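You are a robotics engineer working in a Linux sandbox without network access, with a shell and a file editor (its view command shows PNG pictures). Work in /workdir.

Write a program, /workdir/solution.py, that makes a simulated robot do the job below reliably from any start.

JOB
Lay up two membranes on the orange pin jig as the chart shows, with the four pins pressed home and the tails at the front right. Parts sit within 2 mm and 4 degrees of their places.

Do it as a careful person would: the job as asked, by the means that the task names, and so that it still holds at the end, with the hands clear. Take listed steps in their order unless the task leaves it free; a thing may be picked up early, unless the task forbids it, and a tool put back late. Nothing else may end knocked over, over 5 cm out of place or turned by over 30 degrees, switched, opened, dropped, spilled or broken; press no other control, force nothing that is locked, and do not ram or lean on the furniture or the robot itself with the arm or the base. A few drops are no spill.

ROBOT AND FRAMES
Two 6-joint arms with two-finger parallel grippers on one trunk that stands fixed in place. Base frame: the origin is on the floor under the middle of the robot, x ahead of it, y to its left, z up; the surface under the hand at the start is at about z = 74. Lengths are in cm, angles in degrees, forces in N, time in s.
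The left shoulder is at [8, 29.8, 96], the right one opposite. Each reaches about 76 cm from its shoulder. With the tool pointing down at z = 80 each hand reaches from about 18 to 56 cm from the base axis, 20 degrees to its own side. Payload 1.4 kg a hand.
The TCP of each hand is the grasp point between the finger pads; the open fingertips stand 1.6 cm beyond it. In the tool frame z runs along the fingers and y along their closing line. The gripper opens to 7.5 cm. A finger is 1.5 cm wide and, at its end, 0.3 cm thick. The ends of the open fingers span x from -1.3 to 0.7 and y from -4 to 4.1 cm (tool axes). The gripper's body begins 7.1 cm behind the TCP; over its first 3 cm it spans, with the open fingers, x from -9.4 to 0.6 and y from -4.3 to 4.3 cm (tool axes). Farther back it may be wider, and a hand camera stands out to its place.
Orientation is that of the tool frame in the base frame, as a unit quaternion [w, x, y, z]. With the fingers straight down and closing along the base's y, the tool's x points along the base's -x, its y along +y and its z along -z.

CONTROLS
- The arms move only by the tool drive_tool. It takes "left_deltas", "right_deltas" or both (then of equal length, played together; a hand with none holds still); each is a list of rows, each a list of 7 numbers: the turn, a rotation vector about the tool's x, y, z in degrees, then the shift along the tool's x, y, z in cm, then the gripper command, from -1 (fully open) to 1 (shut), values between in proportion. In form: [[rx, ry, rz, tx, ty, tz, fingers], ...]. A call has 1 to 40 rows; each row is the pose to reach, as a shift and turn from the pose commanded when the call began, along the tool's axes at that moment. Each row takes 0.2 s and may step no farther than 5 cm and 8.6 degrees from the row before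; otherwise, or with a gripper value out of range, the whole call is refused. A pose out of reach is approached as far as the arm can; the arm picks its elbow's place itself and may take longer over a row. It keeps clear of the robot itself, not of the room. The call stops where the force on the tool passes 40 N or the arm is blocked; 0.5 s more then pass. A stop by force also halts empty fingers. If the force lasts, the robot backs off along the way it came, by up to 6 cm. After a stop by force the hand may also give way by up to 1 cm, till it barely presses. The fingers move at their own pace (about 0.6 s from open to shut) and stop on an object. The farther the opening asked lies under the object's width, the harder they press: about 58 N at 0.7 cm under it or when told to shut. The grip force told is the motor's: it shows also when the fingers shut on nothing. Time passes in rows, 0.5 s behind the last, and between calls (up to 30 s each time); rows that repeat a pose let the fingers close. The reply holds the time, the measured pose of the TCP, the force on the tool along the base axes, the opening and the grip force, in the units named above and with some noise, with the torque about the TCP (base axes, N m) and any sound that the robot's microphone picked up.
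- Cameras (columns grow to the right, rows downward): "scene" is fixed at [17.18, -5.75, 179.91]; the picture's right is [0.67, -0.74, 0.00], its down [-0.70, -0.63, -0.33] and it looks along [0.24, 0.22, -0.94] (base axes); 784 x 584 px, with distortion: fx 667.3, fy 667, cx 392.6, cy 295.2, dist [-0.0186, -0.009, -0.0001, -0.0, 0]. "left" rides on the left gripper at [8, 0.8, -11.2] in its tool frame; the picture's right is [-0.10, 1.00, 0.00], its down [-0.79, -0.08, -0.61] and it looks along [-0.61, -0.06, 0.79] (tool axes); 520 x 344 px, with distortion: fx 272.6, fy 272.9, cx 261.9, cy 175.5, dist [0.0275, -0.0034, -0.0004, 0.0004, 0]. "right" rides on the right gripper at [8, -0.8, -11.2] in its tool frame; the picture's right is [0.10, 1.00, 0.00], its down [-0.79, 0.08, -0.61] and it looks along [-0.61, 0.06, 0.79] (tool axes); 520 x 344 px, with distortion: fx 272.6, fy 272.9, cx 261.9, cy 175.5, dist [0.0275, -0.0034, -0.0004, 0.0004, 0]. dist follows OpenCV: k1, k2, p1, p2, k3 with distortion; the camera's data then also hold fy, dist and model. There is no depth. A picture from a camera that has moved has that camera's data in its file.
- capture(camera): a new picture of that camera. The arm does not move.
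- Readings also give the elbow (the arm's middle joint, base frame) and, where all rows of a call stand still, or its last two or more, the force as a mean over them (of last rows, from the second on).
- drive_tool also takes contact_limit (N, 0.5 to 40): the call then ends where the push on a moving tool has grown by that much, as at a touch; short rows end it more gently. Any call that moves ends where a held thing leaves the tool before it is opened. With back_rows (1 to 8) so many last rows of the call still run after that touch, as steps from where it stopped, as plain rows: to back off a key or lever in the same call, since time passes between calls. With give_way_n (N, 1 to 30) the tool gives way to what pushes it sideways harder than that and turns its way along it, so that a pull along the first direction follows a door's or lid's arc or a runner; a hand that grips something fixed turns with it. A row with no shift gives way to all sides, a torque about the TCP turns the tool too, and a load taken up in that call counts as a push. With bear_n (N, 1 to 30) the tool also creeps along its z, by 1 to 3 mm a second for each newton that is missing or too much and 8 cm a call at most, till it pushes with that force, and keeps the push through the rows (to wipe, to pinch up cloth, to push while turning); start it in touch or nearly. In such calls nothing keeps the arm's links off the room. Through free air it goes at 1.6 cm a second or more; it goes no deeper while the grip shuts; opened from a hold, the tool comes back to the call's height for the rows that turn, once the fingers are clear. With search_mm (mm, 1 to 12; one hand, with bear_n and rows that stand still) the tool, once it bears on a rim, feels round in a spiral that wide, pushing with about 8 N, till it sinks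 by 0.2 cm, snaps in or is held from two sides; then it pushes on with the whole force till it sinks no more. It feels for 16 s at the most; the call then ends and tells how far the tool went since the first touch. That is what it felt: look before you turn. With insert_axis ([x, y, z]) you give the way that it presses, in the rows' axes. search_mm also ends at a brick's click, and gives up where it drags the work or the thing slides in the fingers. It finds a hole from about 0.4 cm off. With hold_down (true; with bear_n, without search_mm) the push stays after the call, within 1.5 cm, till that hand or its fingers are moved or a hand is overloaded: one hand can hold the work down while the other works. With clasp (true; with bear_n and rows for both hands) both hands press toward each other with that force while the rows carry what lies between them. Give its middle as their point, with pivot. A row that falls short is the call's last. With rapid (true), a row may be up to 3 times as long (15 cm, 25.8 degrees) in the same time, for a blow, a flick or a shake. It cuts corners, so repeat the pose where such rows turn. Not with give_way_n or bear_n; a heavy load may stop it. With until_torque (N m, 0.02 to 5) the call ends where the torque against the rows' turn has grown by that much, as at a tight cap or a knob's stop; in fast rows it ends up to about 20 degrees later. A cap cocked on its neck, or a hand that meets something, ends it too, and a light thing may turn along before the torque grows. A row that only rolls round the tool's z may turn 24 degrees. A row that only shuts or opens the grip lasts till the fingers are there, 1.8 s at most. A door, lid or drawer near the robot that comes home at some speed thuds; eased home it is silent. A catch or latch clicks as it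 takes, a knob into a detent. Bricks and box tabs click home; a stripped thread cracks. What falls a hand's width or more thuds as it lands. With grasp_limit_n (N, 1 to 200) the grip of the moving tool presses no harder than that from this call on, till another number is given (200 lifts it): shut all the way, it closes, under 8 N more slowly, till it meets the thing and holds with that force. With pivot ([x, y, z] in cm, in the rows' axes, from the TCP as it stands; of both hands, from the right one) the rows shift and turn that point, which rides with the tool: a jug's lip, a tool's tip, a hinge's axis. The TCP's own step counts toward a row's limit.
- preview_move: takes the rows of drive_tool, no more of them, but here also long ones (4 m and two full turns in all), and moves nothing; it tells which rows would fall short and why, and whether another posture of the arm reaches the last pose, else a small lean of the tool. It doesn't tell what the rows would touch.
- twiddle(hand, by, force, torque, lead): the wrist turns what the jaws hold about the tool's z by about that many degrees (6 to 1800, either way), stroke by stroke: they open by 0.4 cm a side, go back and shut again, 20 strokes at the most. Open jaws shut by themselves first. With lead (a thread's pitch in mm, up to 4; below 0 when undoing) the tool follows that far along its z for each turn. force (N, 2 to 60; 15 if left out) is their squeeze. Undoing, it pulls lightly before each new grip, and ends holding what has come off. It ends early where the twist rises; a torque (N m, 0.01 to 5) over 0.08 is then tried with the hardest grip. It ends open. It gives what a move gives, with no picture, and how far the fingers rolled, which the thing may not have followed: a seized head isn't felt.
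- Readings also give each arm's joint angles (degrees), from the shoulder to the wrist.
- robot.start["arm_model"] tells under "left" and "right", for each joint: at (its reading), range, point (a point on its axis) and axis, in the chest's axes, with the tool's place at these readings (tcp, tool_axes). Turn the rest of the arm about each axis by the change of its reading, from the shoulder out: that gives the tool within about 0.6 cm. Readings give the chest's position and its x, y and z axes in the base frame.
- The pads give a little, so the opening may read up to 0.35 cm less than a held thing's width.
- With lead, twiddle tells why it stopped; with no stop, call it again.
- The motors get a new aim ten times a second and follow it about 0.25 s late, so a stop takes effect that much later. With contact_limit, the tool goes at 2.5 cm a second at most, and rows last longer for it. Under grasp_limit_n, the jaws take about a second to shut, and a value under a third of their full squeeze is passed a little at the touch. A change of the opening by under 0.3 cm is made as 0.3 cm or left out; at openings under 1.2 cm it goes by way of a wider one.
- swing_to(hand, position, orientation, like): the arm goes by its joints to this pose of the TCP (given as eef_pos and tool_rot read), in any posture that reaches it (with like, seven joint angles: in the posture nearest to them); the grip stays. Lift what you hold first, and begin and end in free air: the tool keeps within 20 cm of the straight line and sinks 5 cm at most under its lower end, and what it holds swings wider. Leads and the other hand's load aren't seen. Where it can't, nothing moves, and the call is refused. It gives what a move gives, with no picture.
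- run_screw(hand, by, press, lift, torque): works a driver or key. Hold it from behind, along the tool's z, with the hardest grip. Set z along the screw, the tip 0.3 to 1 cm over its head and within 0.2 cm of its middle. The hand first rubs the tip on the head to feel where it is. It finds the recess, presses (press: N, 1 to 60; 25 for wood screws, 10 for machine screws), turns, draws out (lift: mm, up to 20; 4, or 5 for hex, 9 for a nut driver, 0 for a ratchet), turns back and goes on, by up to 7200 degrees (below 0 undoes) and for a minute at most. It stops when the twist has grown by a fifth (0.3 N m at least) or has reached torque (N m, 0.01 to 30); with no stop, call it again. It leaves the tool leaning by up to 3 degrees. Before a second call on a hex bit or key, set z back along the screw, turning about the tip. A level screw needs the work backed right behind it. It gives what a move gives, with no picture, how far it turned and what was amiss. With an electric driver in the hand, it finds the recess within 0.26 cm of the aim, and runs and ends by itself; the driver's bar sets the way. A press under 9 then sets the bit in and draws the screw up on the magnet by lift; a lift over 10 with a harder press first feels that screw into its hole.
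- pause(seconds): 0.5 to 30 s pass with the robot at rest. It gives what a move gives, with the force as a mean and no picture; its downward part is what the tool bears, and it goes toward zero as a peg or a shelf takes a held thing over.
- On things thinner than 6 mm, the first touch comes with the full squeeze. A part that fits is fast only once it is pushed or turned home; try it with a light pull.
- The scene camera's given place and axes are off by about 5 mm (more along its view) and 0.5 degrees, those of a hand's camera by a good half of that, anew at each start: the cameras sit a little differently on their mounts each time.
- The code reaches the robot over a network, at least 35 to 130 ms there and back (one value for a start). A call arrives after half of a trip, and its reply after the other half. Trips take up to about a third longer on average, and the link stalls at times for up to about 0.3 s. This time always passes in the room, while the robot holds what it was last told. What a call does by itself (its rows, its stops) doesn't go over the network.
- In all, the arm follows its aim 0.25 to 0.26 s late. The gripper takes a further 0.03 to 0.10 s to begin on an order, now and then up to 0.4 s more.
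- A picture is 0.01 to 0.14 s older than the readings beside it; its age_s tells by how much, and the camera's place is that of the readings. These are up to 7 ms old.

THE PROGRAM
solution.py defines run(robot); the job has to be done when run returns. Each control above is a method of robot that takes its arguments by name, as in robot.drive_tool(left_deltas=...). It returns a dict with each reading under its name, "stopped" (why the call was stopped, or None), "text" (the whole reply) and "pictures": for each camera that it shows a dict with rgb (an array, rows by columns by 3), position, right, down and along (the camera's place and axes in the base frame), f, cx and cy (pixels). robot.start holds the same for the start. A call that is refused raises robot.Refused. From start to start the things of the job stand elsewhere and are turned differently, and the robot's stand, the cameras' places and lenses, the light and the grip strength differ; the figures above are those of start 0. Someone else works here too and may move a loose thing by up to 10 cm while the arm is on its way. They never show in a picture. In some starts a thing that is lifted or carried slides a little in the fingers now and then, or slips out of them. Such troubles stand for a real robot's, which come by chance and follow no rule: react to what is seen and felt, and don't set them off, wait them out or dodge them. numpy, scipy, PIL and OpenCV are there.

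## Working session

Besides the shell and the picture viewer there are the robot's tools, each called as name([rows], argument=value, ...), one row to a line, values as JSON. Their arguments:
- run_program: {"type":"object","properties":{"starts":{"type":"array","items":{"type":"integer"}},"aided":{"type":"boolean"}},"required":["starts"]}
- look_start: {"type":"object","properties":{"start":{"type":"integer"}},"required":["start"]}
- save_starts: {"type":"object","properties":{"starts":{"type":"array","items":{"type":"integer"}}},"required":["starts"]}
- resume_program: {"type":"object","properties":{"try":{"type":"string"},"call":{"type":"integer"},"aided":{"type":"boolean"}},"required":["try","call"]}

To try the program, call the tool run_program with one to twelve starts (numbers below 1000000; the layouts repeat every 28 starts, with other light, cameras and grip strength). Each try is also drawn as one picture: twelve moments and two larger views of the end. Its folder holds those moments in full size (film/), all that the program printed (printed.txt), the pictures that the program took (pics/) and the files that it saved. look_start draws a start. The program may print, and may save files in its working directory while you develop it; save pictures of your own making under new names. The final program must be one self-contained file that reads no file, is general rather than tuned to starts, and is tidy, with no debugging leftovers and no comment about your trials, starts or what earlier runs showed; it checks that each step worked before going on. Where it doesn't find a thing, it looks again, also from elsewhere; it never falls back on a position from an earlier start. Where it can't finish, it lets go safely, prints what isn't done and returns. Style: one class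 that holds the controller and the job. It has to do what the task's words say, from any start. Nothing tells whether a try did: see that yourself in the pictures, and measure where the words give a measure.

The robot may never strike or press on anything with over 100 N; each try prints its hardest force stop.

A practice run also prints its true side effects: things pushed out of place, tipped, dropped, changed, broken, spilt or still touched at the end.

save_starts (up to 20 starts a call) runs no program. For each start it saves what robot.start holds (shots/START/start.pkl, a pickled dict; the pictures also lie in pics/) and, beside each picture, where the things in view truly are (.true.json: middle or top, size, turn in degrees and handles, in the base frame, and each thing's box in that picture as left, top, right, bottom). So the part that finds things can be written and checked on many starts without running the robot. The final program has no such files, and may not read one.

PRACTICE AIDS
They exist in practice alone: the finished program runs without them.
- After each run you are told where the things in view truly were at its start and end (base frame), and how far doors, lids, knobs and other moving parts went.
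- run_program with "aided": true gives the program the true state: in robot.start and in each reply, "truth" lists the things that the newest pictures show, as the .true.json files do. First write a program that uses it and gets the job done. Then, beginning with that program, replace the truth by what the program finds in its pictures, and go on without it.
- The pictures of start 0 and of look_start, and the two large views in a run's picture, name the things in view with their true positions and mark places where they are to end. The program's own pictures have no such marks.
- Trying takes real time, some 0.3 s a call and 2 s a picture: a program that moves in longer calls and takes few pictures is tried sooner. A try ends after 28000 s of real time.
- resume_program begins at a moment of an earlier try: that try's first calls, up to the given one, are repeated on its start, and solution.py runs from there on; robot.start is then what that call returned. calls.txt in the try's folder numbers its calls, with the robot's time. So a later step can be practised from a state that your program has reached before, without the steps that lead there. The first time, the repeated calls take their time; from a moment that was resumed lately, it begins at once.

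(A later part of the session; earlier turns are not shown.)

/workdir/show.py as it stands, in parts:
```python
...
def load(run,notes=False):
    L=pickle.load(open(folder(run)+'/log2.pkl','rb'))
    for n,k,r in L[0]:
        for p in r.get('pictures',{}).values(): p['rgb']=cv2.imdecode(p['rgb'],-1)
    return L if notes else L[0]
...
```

run_program(starts=[153,154,155,156,157,158,159,160,161,162,163,164], aided=true)

```text
start 153: the program ran to its end; ended at 367 s after 282 calls; force stops 0; side effects: none; picture: runs/061_start153/film.png
truly, at the start (base frame, cm): pin jig middle [48.5, 4.0, 74.6], turned -90.0 degrees; clear keypad film middle [39.0, 32.7, 76.0], turned -75.0 degrees; green keypad film middle [47.7, 35.0, 76.0], turned -75.0 degrees; white spacer film middle [55.9, 39.2, 76.0], turned -75.0 degrees; white spacer film middle [35.2, -30.6, 76.0], turned -71.0 degrees; clear keypad film middle [44.4, -29.5, 76.0], turned -71.0 degrees; green keypad film middle [52.9, -26.6, 76.0], turned -71.0 degrees; register pin middle [32.8, 11.4, 75.7], turned -82.0 degrees; register pin middle [33.3, 8.1, 75.7], turned -82.0 degrees; register pin middle [33.8, 4.7, 75.7], turned -82.0 degrees; register pin middle [34.2, 1.4, 75.7], turned -82.0 degrees; pin block middle [33.5, 6.4, 74.6], turned -82.0 degrees; film rest middle [43.7, -27.7, 75.0], turned -71.0 degrees; film rest middle [47.2, 36.9, 75.0], turned -75.0 degrees
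truly, at the end (base frame, cm): pin jig middle [48.5, 4.0, 74.6], turned -90.0 degrees; clear keypad film middle [52.7, 3.3, 75.4], turned -90.0 degrees; green keypad film middle [52.7, 3.3, 75.2], turned -90.0 degrees; white spacer film middle [52.8, 5.2, 75.3], turned -90.0 degrees; white spacer film middle [44.4, 5.2, 75.3], turned -90.0 degrees; clear keypad film middle [44.3, 3.3, 75.4], turned -90.0 degrees; green keypad film middle [44.4, 3.3, 75.2], turned -90.0 degrees; register pin middle [45.6, 13.1, 75.7], turned -118.0 degrees; register pin middle [54.1, 13.1, 75.7], turned -107.0 degrees; register pin middle [54.0, -2.7, 75.7], turned -117.0 degrees; register pin middle [45.6, -2.7, 75.7], turned -66.0 degrees; film rest middle [47.3, 36.9, 75.0], turned -75.0 degrees; film rest middle [43.7, -27.7, 75.0], turned -71.0 degrees

start 154: the program ran to its end; ended at 301 s after 255 calls; force stops 0; side effects: none; picture: runs/061_start154/film.png
truly, at the start (base frame, cm): pin jig middle [43.5, 19.0, 74.6], turned -90.0 degrees; clear keypad film middle [35.3, 51.2, 76.0], turned -123.0 degrees; green keypad film middle [42.9, 46.3, 76.0], turned -123.0 degrees; white spacer film middle [51.5, 43.0, 76.0], turned -123.0 degrees; white spacer film middle [35.7, -6.4, 76.0], turned -102.0 degrees; clear keypad film middle [44.1, -10.1, 76.0], turned -102.0 degrees; green keypad film middle [52.9, -11.9, 76.0], turned -102.0 degrees; register pin middle [30.8, 29.1, 75.7], turned -98.0 degrees; register pin middle [30.3, 25.8, 75.7], turned -98.0 degrees; register pin middle [29.8, 22.4, 75.7], turned -98.0 degrees; register pin middle [29.3, 19.0, 75.7], turned -98.0 degrees; pin block middle [30.0, 24.1, 74.6], turned -98.0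 degrees; film rest middle [44.5, -8.2, 75.0], turned -102.0 degrees; film rest middle [43.9, 47.9, 75.0], turned -123.0 degrees; lay-up chart middle [71.6, 22.1, 87.3], turned -89.0 degrees
truly, at the end (base frame, cm): pin jig middle [43.5, 19.0, 74.6], turned -90.0 degrees; clear keypad film middle [47.8, 18.3, 75.4], turned -90.0 degrees; green keypad film middle [47.8, 18.3, 75.2], turned -90.0 degrees; white spacer film middle [39.3, 20.2, 75.3], turned -90.0 degrees; white spacer film middle [47.8, 20.2, 75.3], turned -90.0 degrees; clear keypad film middle [39.3, 18.3, 75.4], turned -90.0 degrees; green keypad film middle [39.3, 18.3, 75.2], turned -90.0 degrees; register pin middle [49.1, 28.1, 75.7], turned -100.0 degrees; register pin middle [49.1, 12.3, 75.7], turned -93.0 degrees; register pin middle [40.6, 28.1, 75.7], turned -69.0 degrees; register pin middle [40.6, 12.3, 75.7], turned -78.0 degrees; film rest middle [43.9, 47.9, 75.0], turned -123.0 degrees; pin block middle [29.9, 23.9, 74.6], turned -98.0 degrees; digital scale middle [59.8, -65.0, 96.9], turned -90.0 degrees

start 155: the program ran to its end; ended at 364 s after 293 calls; force stops 0; side effects: none; picture: runs/061_start155/film.png
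truly, at the start (base frame, cm): pin jig middle [48.5, 4.0, 74.6], turned -90.0 degrees; clear keypad film middle [44.9, 32.7, 76.0], turned -85.0 degrees; green keypad film middle [53.9, 33.5, 76.0], turned -85.0 degrees; white spacer film middle [62.7, 36.1, 76.0], turned -85.0 degrees; white spacer film middle [39.5, -27.3, 76.0], turned -71.0 degrees; clear keypad film middle [48.7, -26.3, 76.0], turned -71.0 degrees; green keypad film middle [57.2, -23.4, 76.0], turned -71.0 degrees; register pin middle [33.3, 0.5, 75.7], turned -101.0 degrees; register pin middle [32.7, -2.8, 75.7], turned -101.0 degrees; register pin middle [32.0, -6.2, 75.7], turned -101.0 degrees; register pin middle [31.4, -9.5, 75.7], turned -101.0 degrees; pin block middle [32.4, -4.5, 74.6], turned -101.0 degrees; film rest middle [48.1, -24.5, 75.0], turned -71.0 degrees; film rest middle [53.7, 35.4, 75.0], turned -85.0 degrees; door lever middle [8.9, 72.2, 102.1], turned to -0.0 degrees (shut 0.0, open 40.0)
truly, at the end (base frame, cm): pin jig middle [48.5, 4.0, 74.6], turned -90.0 degrees; clear keypad film middle [52.7, 3.3, 75.4], turned -90.0 degrees; green keypad film middle [52.7, 3.3, 75.2], turned -90.0 degrees; white spacer film middle [52.8, 5.2, 75.3], turned -90.0 degrees; white spacer film middle [44.3, 5.2, 75.3], turned -90.0 degrees; clear keypad film middle [44.3, 3.3, 75.4], turned -90.0 degrees; green keypad film middle [44.3, 3.3, 75.2], turned -90.0 degrees; register pin middle [54.0, 13.1, 75.7], turned -100.0 degrees; register pin middle [54.0, -2.7, 75.7], turned -98.0 degrees; register pin middle [45.6, 13.1, 75.7], turned -100.0 degrees; register pin middle [45.6, -2.7, 75.7], turned -58.0 degrees; door lever middle [8.9, 72.2, 102.1], turned to -0.0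 degrees (shut 0.0, open 40.0); film rest middle [49.9, 34.6, 75.0], turned -86.0 degrees; film rest middle [48.1, -24.4, 75.0], turned -71.0 degrees
truly, parts that move: door lever turns from 0 (shut) to 40 (open) degrees: -0 at the start, -0 to -0 on the way, -0 at the end

start 156: the program ran to its end; ended at 354 s after 273 calls; force stops 0; side effects: none; picture: runs/061_start156/film.png
truly, at the start (base frame, cm): pin jig middle [38.5, 9.0, 74.6], turned -90.0 degrees; clear keypad film middle [21.9, 37.1, 76.0], turned -96.0 degrees; green keypad film middle [30.9, 36.2, 76.0], turned -96.0 degrees; white spacer film middle [40.0, 37.2, 76.0], turned -96.0 degrees; white spacer film middle [24.1, -20.8, 76.0], turned -71.0 degrees; clear keypad film middle [33.2, -19.7, 76.0], turned -71.0 degrees; green keypad film middle [41.7, -16.8, 76.0], turned -71.0 degrees; film rest middle [32.6, -17.9, 75.0], turned -71.0 degrees; film rest middle [31.1, 38.1, 75.0], turned -96.0 degrees; pin block middle [22.7, 9.6, 74.6], turned -85.0 degrees; lay-up chart middle [60.8, 15.3, 87.3], turned -90.0 degrees
truly, at the end (base frame, cm): pin jig middle [38.5, 9.0, 74.6], turned -90.0 degrees; clear keypad film middle [42.7, 8.3, 75.4], turned -90.0 degrees; green keypad film middle [42.7, 8.2, 75.2], turned -90.0 degrees; white spacer film middle [42.8, 10.1, 75.3], turned -90.0 degrees; white spacer film middle [34.3, 10.2, 75.3], turned -90.0 degrees; clear keypad film middle [34.3, 8.3, 75.4], turned -90.0 degrees; green keypad film middle [34.3, 8.3, 75.2], turned -90.0 degrees; register pin middle [35.6, 2.3, 75.7], turned -86.0 degrees; register pin middle [44.0, 18.1, 75.7], turned -25.0 degrees; register pin middle [35.6, 18.1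, 75.7], turned -22.0 degrees; register pin middle [44.0, 2.3, 75.7], turned -32.0 degrees; film rest middle [31.1, 38.1, 75.0], turned -96.0 degrees; film rest middle [32.6, -17.9, 75.0], turned -71.0 degrees; pin block middle [22.5, 9.6, 74.6], turned -84.0 degrees; digital scale middle [54.8, -75.0, 96.9], turned -90.0 degrees

start 157: the program ran to its end; ended at 386 s after 296 calls; force stops 0; side effects: none; picture: runs/061_start157/film.png
truly, at the start (base frame, cm): pin jig middle [48.5, 4.0, 74.6], turned -90.0 degrees; clear keypad film middle [39.3, 31.9, 76.0], turned -86.0 degrees; green keypad film middle [48.2, 32.5, 76.0], turned -86.0 degrees; white spacer film middle [57.1, 35.1, 76.0], turned -86.0 degrees; white spacer film middle [32.7, -19.5, 76.0], turned -91.0 degrees; clear keypad film middle [41.6, -21.5, 76.0], turned -91.0 degrees; green keypad film middle [50.6, -21.6, 76.0], turned -91.0 degrees; register pin middle [31.5, 10.7, 75.7], turned -87.0 degrees; register pin middle [31.7, 7.3, 75.7], turned -87.0 degrees; register pin middle [31.9, 3.9, 75.7], turned -87.0 degrees; register pin middle [32.1, 0.5, 75.7], turned -87.0 degrees; pin block middle [31.8, 5.6, 74.6], turned -87.0 degrees; film rest middle [41.7, -19.6, 75.0], turned -91.0 degrees; film rest middle [48.1, 34.4, 75.0], turned -86.0 degrees
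truly, at the end (base frame, cm): pin jig middle [49.6, 4.5, 74.6], turned -88.0 degrees; clear keypad film middle [53.8, 3.9, 75.4], turned -88.0 degrees; green keypad film middle [53.7, 3.9, 75.2], turned -88.0 degrees; white spacer film middle [45.3, 5.6, 75.3], turned -88.0 degrees; white spacer film middle [53.7, 5.8, 75.3], turned -88.0 degrees; clear keypad film middle [45.4, 3.6, 75.4], turned -88.0 degrees; green keypad film middle [45.4, 3.7, 75.2], turned -88.0 degrees; register pin middle [54.8, 13.8, 75.7], turned -97.0 degrees; register pin middle [46.4, 13.5, 75.7], turned -96.0 degrees; register pin middle [55.3, -2.0, 75.7], turned -78.0 degrees; register pin middle [46.9, -2.3, 75.7], turned -57.0 degrees; door lever middle [8.9, 72.2, 102.1], turned to -0.0 degrees (shut 0.0, open 40.0); film rest middle [48.1, 34.4, 75.0], turned -86.0 degrees; film rest middle [41.7, -19.6, 75.0], turned -91.0 degrees
truly, parts that move: door lever turns from 0 (shut) to 40 (open) degrees: -0 at the start, -0 to -0 on the way, -0 at the end

start 158: the program ran to its end; ended at 420 s after 302 calls; force stops 0; side effects: none; picture: runs/061_start158/film.png
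truly, at the start (base frame, cm): pin jig middle [43.5, 14.0, 74.6], turned -90.0 degrees; clear keypad film middle [34.4, 41.6, 76.0], turned -74.0 degrees; green keypad film middle [43.0, 44.1, 76.0], turned -74.0 degrees; white spacer film middle [51.2, 48.4, 76.0], turned -74.0 degrees; white spacer film middle [37.3, -11.0, 76.0], turned -102.0 degrees; clear keypad film middle [45.6, -14.8, 76.0], turned -102.0 degrees; green keypad film middle [54.4, -16.8, 76.0], turned -102.0 degrees; register pin middle [30.4, 18.9, 75.7], turned -102.0 degrees; register pin middle [29.7, 15.6, 75.7], turned -102.0 degrees; register pin middle [29.0, 12.2, 75.7], turned -102.0 degrees; register pin middle [28.3, 8.9, 75.7], turned -102.0 degrees; pin block middle [29.4, 13.9, 74.6], turned -102.0 degrees; film rest middle [46.0, -13.0, 75.0], turned -102.0 degrees; film rest middle [42.5, 45.9, 75.0], turned -74.0 degrees; lay-up chart middle [70.5, 21.8, 87.3], turned -90.0 degrees
truly, at the end (base frame, cm): pin jig middle [43.5, 14.0, 74.6], turned -90.0 degrees; clear keypad film middle [47.7, 13.3, 75.4], turned -90.0 degrees; green keypad film middle [47.7, 13.3, 75.2], turned -90.0 degrees; white spacer film middle [47.8, 15.2, 75.3], turned -90.0 degrees; white spacer film middle [39.3, 15.2, 75.3], turned -90.0 degrees; clear keypad film middle [39.3, 13.3, 75.4], turned -90.0 degrees; green keypad film middle [39.3, 13.3, 75.2], turned -90.0 degrees; register pin middle [49.0, 23.1, 75.7], turned -86.0 degrees; register pin middle [49.0, 7.3, 75.7], turned -99.0 degrees; register pin middle [40.6, 23.1, 75.7], turned -59.0 degrees; register pin middle [40.6, 7.3, 75.7], turned -77.0 degrees; film rest middle [42.5, 45.9, 75.0], turned -74.0 degrees; pin block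 middle [29.1, 13.8, 74.6], turned -102.0 degrees; door lever middle [3.9, 82.2, 102.1], turned to -0.0 degrees (shut 0.0, open 40.0); digital scale middle [59.8, -70.0, 96.9], turned -90.0 degrees; film rest middle [46.0, -13.0, 75.0], turned -102.0 degrees
truly, parts that move: door lever turns from 0 (shut) to 40 (open) degrees: -0 at the start, -0 to -0 on the way, -0 at the end

start 159: the program ran to its end; ended at 414 s after 303 calls; force stops 0; side effects: none; picture: runs/061_start159/film.png
truly, at the start (base frame, cm): pin jig middle [48.5, 9.0, 74.6], turned -90.0 degrees; clear keypad film middle [41.1, 38.3, 76.0], turned -80.0 degrees; green keypad film middle [49.9, 39.8, 76.0], turned -80.0 degrees; white spacer film middle [58.5, 43.3, 76.0], turned -80.0 degrees; white spacer film middle [41.1, -21.6, 76.0], turned -91.0 degrees; clear keypad film middle [50.1, -23.7, 76.0], turned -91.0 degrees; green keypad film middle [59.1, -23.8, 76.0], turned -91.0 degrees; register pin middle [32.5, 18.6, 75.7], turned -84.0 degrees; register pin middle [32.9, 15.3, 75.7], turned -84.0 degrees; register pin middle [33.3, 11.9, 75.7], turned -84.0 degrees; register pin middle [33.6, 8.5, 75.7], turned -84.0 degrees; pin block middle [33.1, 13.6, 74.6], turned -84.0 degrees; film rest middle [50.1, -21.8, 75.0], turned -91.0 degrees; film rest middle [49.6, 41.7, 75.0], turned -80.0 degrees
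truly, at the end (base frame, cm): pin jig middle [48.7, 9.0, 74.6], turned -90.0 degrees; clear keypad film middle [52.9, 8.4, 75.4], turned -90.0 degrees; green keypad film middle [52.8, 8.3, 75.2], turned -90.0 degrees; white spacer film middle [52.8, 10.2, 75.3], turned -90.0 degrees; white spacer film middle [44.5, 10.2, 75.3], turned -90.0 degrees; clear keypad film middle [44.5, 8.3, 75.4], turned -90.0 degrees; green keypad film middle [44.5, 8.3, 75.2], turned -90.0 degrees; register pin middle [54.2, 18.2, 75.7], turned -104.0 degrees; register pin middle [54.2, 2.4, 75.7], turned -116.0 degrees; register pin middle [45.8, 18.1, 75.7], turned -96.0 degrees; register pin middle [45.8, 2.3, 75.7], turned -127.0 degrees; film rest middle [47.2, 41.1, 75.0], turned -80.0 degrees; pin block middle [33.1, 13.7, 74.6], turned -84.0 degrees; film rest middle [47.8, -22.2, 75.0], turned -91.0 degrees

start 160: the program ran to its end; ended at 336 s after 274 calls; force stops 0; side effects: none; picture: runs/061_start160/film.png
truly, at the start (base frame, cm): pin jig middle [46.9, 6.0, 74.6], turned -76.0 degrees; clear keypad film middle [35.6, 36.1, 76.0], turned -100.0 degrees; green keypad film middle [44.5, 34.6, 76.0], turned -100.0 degrees; white spacer film middle [53.7, 34.9, 76.0], turned -100.0 degrees; white spacer film middle [35.6, -26.2, 76.0], turned -76.0 degrees; clear keypad film middle [44.8, -25.9, 76.0], turned -76.0 degrees; green keypad film middle [53.5, -23.7, 76.0], turned -76.0 degrees; register pin middle [30.1, 16.9, 75.7], turned -104.0 degrees; register pin middle [29.2, 13.6, 75.7], turned -104.0 degrees; register pin middle [28.4, 10.3, 75.7], turned -104.0 degrees; register pin middle [27.6, 7.0, 75.7], turned -104.0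 degrees; pin block middle [28.8, 11.9, 74.6], turned -104.0 degrees; film rest middle [44.4, -24.0, 75.0], turned -76.0 degrees; film rest middle [44.8, 36.4, 75.0], turned -100.0 degrees; lay-up chart middle [72.3, 2.2, 87.3], turned -91.0 degrees
truly, at the end (base frame, cm): pin jig middle [46.9, 6.0, 74.6], turned -76.0 degrees; clear keypad film middle [51.2, 6.3, 75.4], turned -76.0 degrees; green keypad film middle [51.2, 6.3, 75.2], turned -76.0 degrees; white spacer film middle [50.7, 8.2, 75.3], turned -76.0 degrees; white spacer film middle [42.6, 6.2, 75.3], turned -76.0 degrees; clear keypad film middle [43.0, 4.3, 75.4], turned -76.0 degrees; green keypad film middle [43.0, 4.3, 75.2], turned -76.0 degrees; register pin middle [50.1, 16.1, 75.7], turned -93.0 degrees; register pin middle [41.9, 14.1, 75.7], turned -74.0 degrees; register pin middle [53.8, 0.8, 75.7], turned -77.0 degrees; register pin middle [45.7, -1.2, 75.7], turned -80.0 degrees; film rest middle [44.8, 36.4, 75.0], turned -100.0 degrees; film rest middle [44.4, -24.0, 75.0], turned -76.0 degrees; pin block middle [28.6, 11.7, 74.6], turned -104.0 degrees

start 161: the program ran to its end; ended at 459 s after 374 calls; force stops 0; side effects: none; picture: runs/061_start161/film.png
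truly, at the start (base frame, cm): pin jig middle [53.5, 19.0, 74.6], turned -90.0 degrees; clear keypad film middle [44.0, 47.8, 76.0], turned -73.0 degrees; green keypad film middle [52.6, 50.4, 76.0], turned -73.0 degrees; white spacer film middle [60.7, 54.8, 76.0], turned -73.0 degrees; white spacer film middle [48.7, -11.5, 76.0], turned -94.0 degrees; clear keypad film middle [57.5, -14.1, 76.0], turned -94.0 degrees; green keypad film middle [66.5, -14.8, 76.0], turned -94.0 degrees; register pin middle [38.1, 15.4, 75.7], turned -86.0 degrees; register pin middle [38.3, 12.0, 75.7], turned -86.0 degrees; register pin middle [38.5, 8.6, 75.7], turned -86.0 degrees; register pin middle [38.8, 5.2, 75.7], turned -86.0 degrees; pin block middle [38.4, 10.3, 74.6], turned -86.0 degrees; film rest middle [52.0, 52.2, 75.0], turned -73.0 degrees
truly, at the end (base frame, cm): pin jig middle [51.7, 16.2, 74.6], turned -89.0 degrees; clear keypad film middle [55.8, 15.6, 75.4], turned -90.0 degrees; green keypad film middle [55.9, 15.6, 75.2], turned -89.0 degrees; white spacer film middle [47.5, 17.4, 75.3], turned -89.0 degrees; white spacer film middle [55.8, 17.5, 75.3], turned -89.0 degrees; clear keypad film middle [47.5, 15.5, 75.4], turned -89.0 degrees; green keypad film middle [47.4, 15.5, 75.2], turned -89.0 degrees; register pin middle [57.2, 9.6, 75.7], turned -110.0 degrees; register pin middle [57.1, 25.4, 75.7], turned -90.0 degrees; register pin middle [48.7, 25.3, 75.7], turned -83.0 degrees; register pin middle [48.8, 9.5, 75.7], turned -100.0 degrees; film rest middle [48.1, 50.3, 75.0], turned -74.0 degrees; door lever middle [13.9, 87.2, 102.1], turned to -0.0 degrees (shut 0.0, open 40.0); pin block middle [38.3, 10.5, 74.6], turned -87.0 degrees
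truly, parts that move: door lever turns from 0 (shut) to 40 (open) degrees: -0 at the start, -0 to -0 on the way, -0 at the end

start 162: the program ran to its end; ended at 340 s after 261 calls; force stops 0; side effects: none; picture: runs/061_start162/film.png
truly, at the start (base frame, cm): pin jig middle [48.5, 4.0, 74.6], turned -90.0 degrees; clear keypad film middle [41.3, 36.0, 76.0], turned -114.0 degrees; green keypad film middle [49.5, 32.3, 76.0], turned -114.0 degrees; white spacer film middle [58.5, 30.4, 76.0], turned -114.0 degrees; white spacer film middle [40.1, -22.3, 76.0], turned -121.0 degrees; clear keypad film middle [46.8, -28.5, 76.0], turned -121.0 degrees; green keypad film middle [54.6, -33.1, 76.0], turned -121.0 degrees; register pin middle [31.6, 5.0, 75.7], turned -73.0 degrees; register pin middle [32.6, 1.7, 75.7], turned -73.0 degrees; register pin middle [33.7, -1.5, 75.7], turned -73.0 degrees; register pin middle [34.7, -4.8, 75.7], turned -73.0 degrees; pin block middle [33.1, 0.1, 74.6], turned -73.0 degrees; film rest middle [47.8, -26.8, 75.0], turned -121.0 degrees; film rest middle [50.3, 34.1, 75.0], turned -114.0 degrees
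truly, at the end (base frame, cm): pin jig middle [48.5, 4.0, 74.6], turned -90.0 degrees; clear keypad film middle [52.7, 3.3, 75.4], turned -90.0 degrees; green keypad film middle [52.7, 3.3, 75.2], turned -90.0 degrees; white spacer film middle [44.3, 5.2, 75.3], turned -90.0 degrees; white spacer film middle [52.7, 5.2, 75.3], turned -90.0 degrees; clear keypad film middle [44.3, 3.3, 75.4], turned -90.0 degrees; green keypad film middle [44.4, 3.3, 75.2], turned -90.0 degrees; register pin middle [54.0, 13.1, 75.7], turned -111.0 degrees; register pin middle [45.6, 13.1, 75.7], turned -109.0 degrees; register pin middle [45.6, -2.7, 75.7], turned -54.0 degrees; register pin middle [54.0, -2.7, 75.7], turned -71.0 degrees; film rest middle [50.3, 34.1, 75.0], turned -114.0 degrees; film rest middle [47.8, -26.8, 75.0], turned -121.0 degrees
truly, parts that move: door lever turns from 0 (shut) to 40 (open) degrees: -0 at the start, -0 to -0 on the way, -0 at the end

start 163: the program ran to its end; ended at 315 s after 242 calls; force stops 0; side effects: none; picture: runs/061_start163/film.png
truly, at the start (base frame, cm): pin jig middle [48.5, 19.0, 74.6], turned -90.0 degrees; clear keypad film middle [37.9, 52.0, 76.0], turned -106.0 degrees; green keypad film middle [46.6, 49.5, 76.0], turned -106.0 degrees; white spacer film middle [55.7, 48.8, 76.0], turned -106.0 degrees; white spacer film middle [37.1, -12.6, 76.0], turned -74.0 degrees; clear keypad film middle [46.3, -12.0, 76.0], turned -74.0 degrees; green keypad film middle [54.9, -9.5, 76.0], turned -74.0 degrees; register pin middle [35.3, 16.6, 75.7], turned -98.0 degrees; register pin middle [34.8, 13.2, 75.7], turned -98.0 degrees; register pin middle [34.3, 9.9, 75.7], turned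 -98.0 degrees; register pin middle [33.9, 6.5, 75.7], turned -98.0 degrees; pin block middle [34.6, 11.6, 74.6], turned -98.0 degrees; film rest middle [45.8, -10.1, 75.0], turned -74.0 degrees; film rest middle [47.1, 51.3, 75.0], turned -106.0 degrees; lay-up chart middle [73.7, 10.9, 87.3], turned -86.0 degrees
truly, at the end (base frame, cm): pin jig middle [48.5, 19.0, 74.6], turned -90.0 degrees; clear keypad film middle [52.8, 18.3, 75.4], turned -90.0 degrees; green keypad film middle [52.7, 18.3, 75.2], turned -90.0 degrees; white spacer film middle [44.4, 20.1, 75.3], turned -90.0 degrees; white spacer film middle [52.8, 20.2, 75.3], turned -90.0 degrees; clear keypad film middle [44.4, 18.3, 75.4], turned -90.0 degrees; green keypad film middle [44.4, 18.3, 75.2], turned -90.0 degrees; register pin middle [54.1, 28.1, 75.7], turned -87.0 degrees; register pin middle [54.1, 12.3, 75.7], turned -102.0 degrees; register pin middle [45.7, 28.1, 75.7], turned -95.0 degrees; register pin middle [45.6, 12.3, 75.7], turned -111.0 degrees; film rest middle [47.1, 51.3, 75.0], turned -106.0 degrees; pin block middle [34.6, 11.9, 74.6], turned -98.0 degrees; digital scale middle [64.8, -65.0, 96.9], turned -90.0 degrees

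start 164: the program ran to its end; ended at 410 s after 309 calls; force stops 0; side effects: none; picture: runs/061_start164/film.png
truly, at the start (base frame, cm): pin jig middle [45.8, 7.0, 74.6], turned -90.0 degrees; clear keypad film middle [31.0, 33.7, 76.0], turned -88.0 degrees; green keypad film middle [40.0, 34.0, 76.0], turned -88.0 degrees; white spacer film middle [49.0, 36.2, 76.0], turned -88.0 degrees; white spacer film middle [37.3, -19.0, 76.0], turned -114.0 degrees; clear keypad film middle [44.7, -24.5, 76.0], turned -114.0 degrees; green keypad film middle [52.9, -28.2, 76.0], turned -114.0 degrees; register pin middle [30.8, 8.1, 75.7], turned -85.0 degrees; register pin middle [31.1, 4.7, 75.7], turned -85.0 degrees; register pin middle [31.4, 1.4, 75.7], turned -85.0 degrees; register pin middle [31.6, -2.0, 75.7], turned -85.0 degrees; pin block middle [31.2, 3.0, 74.6], turned -85.0 degrees; film rest middle [45.5, -22.7, 75.0], turned -114.0 degrees; film rest middle [40.0, 35.9, 75.0], turned -88.0 degrees; lay-up chart middle [68.8, 13.6, 87.3], turned -83.0 degrees
truly, at the end (base frame, cm): pin jig middle [45.8, 7.0, 74.6], turned -90.0 degrees; clear keypad film middle [50.0, 6.3, 75.4], turned -90.0 degrees; green keypad film middle [50.1, 6.3, 75.2], turned -90.0 degrees; white spacer film middle [50.1, 8.2, 75.3], turned -90.0 degrees; white spacer film middle [41.7, 8.2, 75.3], turned -90.0 degrees; clear keypad film middle [41.7, 6.3, 75.4], turned -90.0 degrees; green keypad film middle [41.7, 6.3, 75.2], turned -90.0 degrees; register pin middle [51.3, 16.1, 75.7], turned -106.0 degrees; register pin middle [51.3, 0.3, 75.7], turned -80.0 degrees; register pin middle [42.9, 16.1, 75.7], turned -99.0 degrees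; register pin middle [42.9, 0.3, 75.7], turned -102.0 degrees; film rest middle [40.0, 35.9, 75.0], turned -88.0 degrees; film rest middle [45.5, -22.7, 75.0], turned -114.0 degrees
```

```bash
cd /workdir && python3 chk.py 61 | cut -c1-200; cat > t80.py <<'EOF'
import pickle,glob,sys,numpy as np
for d in sorted(glob.glob('runs/*/log2.pkl')):
    if int(d[5:8])<int(sys.argv[1]): continue
    L,N=pickle.load(open(d,'rb')); first={}; last={}; jy=None
    for n,k,r in L:
        for t in r.get('truth',[]):
            if t['name']=='pin jig' and jy is None: jy=t['centre'][1]
        for t in r.get('truth',[]):
            if t['name'] in('film rest','pin block','pin jig','lay-up chart') and jy is not None:
                key=t['name']+(('L' if t['centre'][1]>jy else 'R') if t['name']=='film rest' else '')
                first.setdefault(key,t); last[key]=t
    s=['%s %.1f/%.0f'%(k,np.hypot(*(np.array(first[k]['centre'])-last[k]['centre'])[:2]),abs((first[k]['yaw']-last[k]['yaw']+180)%360-180)) for k in first if np.hypot(*(np.array(first[k]['centre'])-last[k]['centre'])[:2])>(0.2 if 'chart' in k else 1.5 if 'block' in k else 3.5)]
    if s: print(d[5:-9],s)
EOF
python3 t80.py 55
```

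```text
061_start153 280 cpu 51 pecks 5 plans 7 195:slipped-white
061_start154 253 cpu 39 pecks 5 plans 6 
061_start155 291 cpu 45 pecks 5 plans 6 187:ease-rest 203:ease-rest
061_start156 271 cpu 42 pecks 7 plans 7 197:oor 199:oor
061_start157 294 cpu 78 pecks 6 plans 6 145:notlaid 147:mf
061_start158 300 cpu 108 pecks 8 plans 6 
061_start159 301 cpu 92 pecks 5 plans 7 153:ease-rest 215:ease-rest
061_start160 272 cpu 51 pecks 5 plans 6 
061_start161 372 cpu 61 pecks 8 plans 6 155:ease-rest 170:ease-rest 181:ease-jig 261:ease-rest 276:ease-rest
061_start162 259 cpu 44 pecks 5 plans 6 
061_start163 240 cpu 57 pecks 4 plans 6 127:mf
061_start164 307 cpu 76 pecks 7 plans 7 68:slipped-pin 74:examine-pin
055_start112 ['pin jig 4.5/1']
055_start114 ['pin jig 7.4/166']
056_start142 ['lay-up chart 0.2/0']
057_start123 ['pin jig 4.1/2']
057_start127 ['film restL 4.3/0']
057_start133 ['film restL 4.5/1', 'film restR 4.0/1']
059_start140 ['pin jig 4.1/2']
061_start155 ['film restL 3.9/1']
061_start161 ['film restL 4.3/1', 'film restR 4.0/1']
```

```bash
cd /workdir && sed -n 462,712p p3_job.py | grep -v "self.note("
```

```text
    # ------------------------------------------------------------ sliding things over the table

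    def overlap(self, part, frame):
        """The area that a part at this pose, with a margin, shares with the other things that stand on the table."""
        corners = np.float32(apply(frame, footprint(part.kind, 0.7))[:, :2])
        return sum(cv2.intersectConvexConvex(corners, np.float32(apply(other.frame, footprint(other.kind))[:, :2]))[0]
                   for other in self.known("jig", "block", "rest") if other is not part)

    def has_room(self, part, goal):
        """Whether a part can slide to a pose without running into anything or off the table."""
        before, after = (apply(frame, footprint(part.kind))[:, 0].max() for frame in (part.frame, goal))
        return goal[0, 3] > self.front + 4 and after < max(self.wall - 0.5, before) and all(
            self.overlap(part, part.frame + share * (goal - part.frame)) < self.overlap(part, part.frame) + 0.1
            for share in (0.25, 0.5, 0.75, 1))

    def berth(self, points):
        """How far these points stay from the rests and from the films, whose tails stand out over them."""
        return min(beyond(part.kind, apply(inv(part.frame), points).T).min()
                   for rest in self.known("rest") for part in [rest, *self.films_on(rest)])

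    def plan_stroke(self, part, spots, way):
        """The hand and the pose at one of these spots of a part from which it best moves along `way`; or None."""
        choices = []
        for spot, heading, pitch in itertools.product(spots, range(0, 360, 45), (0, 15, 30)):
            grip = spot @ grip_pose(0, 0, heading, pitch)
            rooms = [self.room(part.frame @ grip, 0, margin).min() for margin in (0.3, 0.7)]
            for hand in self.hands if rooms[0] > -0.35 else ():
                cost = max(self.strain(hand, [shift(*move, height) @ part.frame @ grip for height in (0, 3)], 0)
                           for move in ((0, 0), way))
                if np.isfinite(cost):
                    blind = sum(not self.shows(hand, shift(z=height) @ part.frame @ grip, part) for height in (0, 7))
                    aside = abs(wrap(heading - bearing(hand.arm, part.frame @ spot)))
                    cost += blind + pitch / 15 + aside / 60 + hand.parked + (rooms[1] < -0.35)
                    cost += 3 * digging(part.frame @ grip, way)
                    choices.append((cost, hand, grip))
        cost, hand, grip = min(choices, key=lambda choice: choice[0], default=(np.inf, None, None))
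        return (hand, grip) if cost <= 7 else None

    def stroke(self, part, spots, way, force=None):
        """Lower the shut fingertips to one of these spots of a part and move them along `way`.

        With a `force` they bear down meanwhile.  False if no hand can get there and reach so far."""
        plan = self.plan_stroke(part, spots, way)
        if plan is None:
            return False
        hand, grip = plan
        if self.approach(hand, part, grip, 0):
            start = part.frame  # dev
            if force:
                self.press(hand, force, wait=5)
                self.press(hand, force, shift(*way) @ self.tool(hand))
            else:
                lift = 2 * digging(self.tool(hand), way)
                self.drive(hand, shift(*way, lift) @ part.frame @ grip, step=0.6, contact_limit=22)
            hand.watched = None
            self.drive(hand, shift(*(-0.5 * way / norm(way)), 4) @ self.tool(hand), step=1.0)
            if not (self.shows(hand, self.tool(hand), part) and self.measure(hand, part)):
                self.look_at(hand, part)
        return True

    def push_jig(self, goal):
        """Push the jig by its edges to a pose, each time with the stroke that brings it nearest."""
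        def cost(frame):
            gap = distance(frame, goal)
            return max(0, abs(yaw_of(inv(frame) @ goal)) - 3) + gap + 0.2 * gap ** 2

        # Each edge spot has its x toward the jig.
        spots = [turn(z=angle) @ shift(-depth, share * (width - 2.3)) for share in (-1, 0, 1)
                 for angle, depth, width in ((0, 13, 8.8), (90, 8.8, 13), (180, 13, 8.8), (270, 8.8, 13))]
        failures = [0] * len(spots)
        for _ in range(3 * TRIES):
            jig, strokes = self.part("jig"), []
            before = cost(jig.frame)
            for index, spot in enumerate(spots):
                start, needed = jig.frame @ spot @ shift(-1.9), before - 1.5 * 3 ** failures[index]
                for angle, length in itertools.product((-25, 0, 25), (1, 2, 3, 5, 7, 10)):
                    way = length * (start @ turn(z=angle))[:2, 0]
                    frame, stroke = pushed_jig(jig.frame, spot, way), way * (1 + LAG / length) + 1.2 * start[:2, 0]
                    path = start[:3, 3] + np.outer(np.linspace(0, 1, 7), (*stroke, 0))
                    berth = min(self.berth(path), self.berth((frame @ BUSHES)[:, :3, 3]) + 1)
                    after = cost(frame) + 10 * max(0, 3.5 - berth) ** 2
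                    if after < needed and start[0, 3] < self.wall and self.has_room(jig, frame):
                        strokes.append((after, index, stroke))
            used = next((index for _, index, way in sorted(strokes, key=lambda stroke: stroke[0])
                         if self.stroke(jig, [spots[index] @ shift(-1.9, 0, -0.7)], way)), None)
            if used is None:
                return
            failures[used] += cost(jig.frame) > before - 1

    def move_block(self, goal):
        """Lift the block and set it down at `goal`, either way round."""
        grips = [(abs(x) / 3 + abs(pitch) / 15, grip_pose(x, -0.7, heading, pitch))
                 for x in (0, 3.5, -3.5) for heading in (0, 180) for pitch in (0, 15, 28, -15)]
        for _ in range(5):
            block = self.part("block")
            if distance(block.frame, goal) < 1.5:
                return
            cost, hand, grip, end = min(
                ((extra + hand.parked + self.strain(hand, [block.frame @ grip, end @ grip], OPEN)
                  + abs(yaw_of(inv(block.frame) @ end)) / 90, hand, grip, end)
                 for hand, (extra, grip), end in itertools.product(self.hands, grips, (goal, goal @ turn(z=180)))),
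                key=lambda choice: choice[0])
            if np.isfinite(cost) and self.approach(hand, block, grip, OPEN):
                self.forget(block)
                hand.load = SimpleNamespace(kind="block", frame=inv(grip), origin=end @ grip)
                self.drive(hand, width=0, wait=3, grasp_limit_n=FULL_SQUEEZE)
                self.put_down(hand)
                self.look_at(hand, self.part("block"))
        raise RuntimeError("the pin block could not be moved")

    def turn_jig(self):
        """Turn the jig round till its tails' end lies to the right.  The block, which is in the way, rides on it."""
        (x, y), home = self.part("jig").frame[:2, 3], self.part("block").frame
        for film in self.known("green"):
            self.look_at(self.nearer_hand(film.frame), film)
        self.move_block(self.part("jig").frame @ level(HALVES[0][0], 0, PLATE_Z - TABLE_Z, 90))
        self.seat = inv(self.part("jig").frame) @ self.part("block").frame
        self.forget(self.part("block"))
        midway = np.clip(np.mean([rest.frame[1, 3] for rest in self.known("rest")]), y - 3, y + 3)
        room = level(min(self.wall - JIG_RADIUS - 1.5, self.front + JIG_RADIUS - 3), midway, PLATE_Z, JIG_YAW)
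        for ahead, aside in ((0, 0), (-3, 0), (0, 3), (0, -3), (0, 0)):
            if abs(yaw_of(inv(self.part("jig").frame) @ room)) > 10:
                self.push_jig(shift(ahead, aside) @ room)
        clear = apply(home, footprint("block"))[:, 0].max() + EXTENTS["jig"][2] + 3
        self.push_jig(level(np.clip(clear, x - 3, x), y, PLATE_Z, JIG_YAW))
        block = self.add("block", self.part("jig").frame @ self.seat)
        self.seat = None
        places = [shift(-back, aside) @ home for back in (0, 1, 2) for aside in (0, -1.5, 1.5, -3, 3)]
        self.move_block(min(places, key=lambda place: self.overlap(block, place) + distance(place, home)))
        if self.jig_is_turned():
            raise RuntimeError("the jig could not be turned round")

    def way_nearer(self, part, shoulder, length):
        """The pose nearest to a shoulder that a part can slide to over this length; None if none gains much."""
        goals = [shift(*(length * turn(z=angle)[:2, 0])) @ part.frame for angle in range(0, 360, 15)]
        return min((goal for goal in goals if length > 1.5 and self.has_room(part, goal)
                    and distance(goal, shoulder) < distance(part.frame, shoulder) - length / 3),
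                   key=lambda goal: distance(goal, shoulder), default=None)

    def ease(self, plan):
        """Slide a film that is hard to bring, its rest or the jig to a better place; False if nothing helps."""
        film, rest = plan.film, self.rest_near(plan.film)
        if film.loose and film.moved < 5:
            hard = film.moved < 3 and (plan.cost > 9 or film.misses > 1)
            if self.lift_out(film, rest) if rest and self.is_sunk(film, rest) else hard and self.slide_film(plan):
                return True
        shoulder = self.nearer_hand(film.frame).shoulder
        goal = self.way_nearer(rest, shoulder, NUDGE - rest.moved) if rest and self.films_on(rest) else None
        if plan.cost > 5 and distance(film.frame, shoulder) > 50 and goal is not None:
            guide = min(self.films_on(rest), key=lambda mate: distance(mate.frame, rest.frame))
            spots = [shift(inv(guide.frame)[0] @ rest.frame[:, 3], side * y, -1.3)
                     for side in (-1, 1) for y in (3.9, 4.5, 5.1)]
            start, way = rest.frame, (goal - rest.frame)[:2, 3]
            way *= 1 + rest.lag / norm(way)         # the fingertips trail the hand, whose wrist is soft
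            if self.stroke(guide, spots, way, REST_PUSH):
                gain = distance(start, rest.frame)
                rest.moved += max(0.5, gain)
                rest.lag = np.clip(norm(way) - gain - 0.4, 0.7, 2.3) if gain > 0.3 else rest.lag
                return True
        return plan.cost > 10 and self.nudge_jig(shoulder)

    def nudge_jig(self, shoulder):
        """Bring the jig a little nearer to a shoulder; False if that can't be done, or has been."""
        jig = self.part("jig")
        goal = self.way_nearer(jig, shoulder, NUDGE - jig.moved)
        if goal is not None:
            jig.moved = NUDGE
            self.push_jig(goal)
        return goal is not None

    def slide_film(self, plan):
        """Drag a film that lies badly to a place where the fingers get at it; False if there is none."""
        film, choices = plan.film, []
        start = self.settled(film, film.frame, 0.4)
        gaps = self.clearance(apply(start, FILM_POINTS), but=film)
        for angle, length in itertools.product(range(0, 360, 45), (3, 7)):
            way = length * turn(z=yaw_of(start) + angle)[:2, 0]
            path = [apply(shift(*(share * way)) @ start, FILM_POINTS) for share in (0.25, 0.5, 0.75, 1)]
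            blocked = [(self.clearance(points, but=film) < -0.3).sum() for points in path]
            buried = any(covers(other.kind, apply(inv(other.frame), path[-1]).T, 0.5).any()
                         for other in self.known(*LAYERS) if other is not film)
            if max(blocked) <= (gaps < -0.3).sum() and not (blocked[-1] or buried) and self.on_table(path[-1]):
                goal = self.settled(film, flattened(shift(*way) @ start), 3)
                cost = min(self.plan_film(hand, film, plan.index, goal).cost for hand in self.hands)
                reach = min(distance(goal, hand.shoulder) for hand in self.hands)
                choices.append((min(cost, 30) + length / 4 + reach / 3, cost, way))
        spots = sorted((shift(x, y, 0.3) for (x, y, _), gap in zip(FILM_POINTS, gaps) if gap < 0.7 and abs(y) < 2.5),
                       key=lambda spot: norm(spot[:2, 3]))
        for _, cost, way in sorted(choices, key=lambda choice: choice[0])[:3]:
            if (cost < plan.cost - 1 or film.misses > 1 or np.isinf(plan.cost)) and any(
                    self.stroke(film, spots[first:first + 4], way, TOUCH) for first in range(0, len(spots), 4)):
                film.moved, film.misses = film.moved + 1, 0
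                return True
        return False

    def is_sunk(self, film, rest):
        """Whether a film lies between two ribs of a rest; level and high, it may lie on a rib and a neighbour."""
        place = inv(rest.frame) @ film.frame
        between = abs(place[1, 0]) < 0.2 and abs(place[0, 3]) < 6 and abs(abs(place[1, 3]) - RIB_PITCH / 2) < 2
        return between and (tilt_of(place) > 9 or place[2, 3] < -0.7 or not self.films_on(rest))

    def lift_out(self, film, rest):
        """Take a film that has fallen between the ribs of a rest by an end, and lay it on a free rib.

        From under a neighbour it comes out edge first, or the neighbour is moved.  False if neither can be done."""
        rest.frame = flattened(rest.frame, REST_Z)
        start = shift(z=TROUGH_Z - apply(film.frame, FILM_POINTS)[:, 2].min()) @ film.frame
        cover, path = self.cover(film, start), [shift(z=2.5) @ start]
        if cover:
            side = -np.sign((inv(start) @ cover.frame)[1, 3])
            tipped = flattened(start, TROUGH_Z + 1.2) @ turn(x=18 * side)
            path = [tipped, tipped @ shift(y=3 * side)]
        ribs = [rest.frame @ shift(y=y) for y in (-RIB_PITCH, 0, RIB_PITCH)]
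        ribs = [rib for rib in ribs
                if all(distance(rib, other.frame) > 4 for other in self.known(*LAYERS) if other is not film)]
        far = [rib for rib in ribs if distance(rib, start) > RIB_PITCH]
        film.moved += 1
        return self.lay_on_rib(film, END_GRIPS, [start] + path, ribs) or bool(
            cover and self.lay_on_rib(cover, FILM_GRIPS, [cover.frame, shift(z=2.5) @ cover.frame], far))

    def lay_on_rib(self, film, grips, path, ribs):
        """Bring a film from the first pose of a path, by way of the others, onto a rib; False if no hand can."""
        def plan_for(hand, rib):
            def onward(grip):
                return self.strain(hand, [frame @ grip for frame in path[1:] + [end]], FILM_GAP)

            end = rib @ turn(z=180 * (path[0][:2, 0] @ rib[:2, 0] < 0))
            return self.plan_grip(hand, film, path[0], grips, onward), end

        choices = [plan_for(hand, rib) for hand in self.hands for rib in ribs]
        plan, end = min(choices, key=lambda choice: choice[0].cost, default=(None, None))
        if plan is None or np.isinf(plan.cost):
            return False
        hand = plan.hand
        self.take_film(plan)
        if hand.load:
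            moved, hand.load.origin = shift(*(film.frame - path[0])[:3, 3]), end @ inv(hand.load.frame)
            for frame in path[1:]:
                if hand.load:
                    self.drive(hand, moved @ frame @ inv(hand.load.frame), step=0.7, wait=1)
            self.put_down(hand)
            self.look_at(hand, self.known(film.kind)[-1])
```

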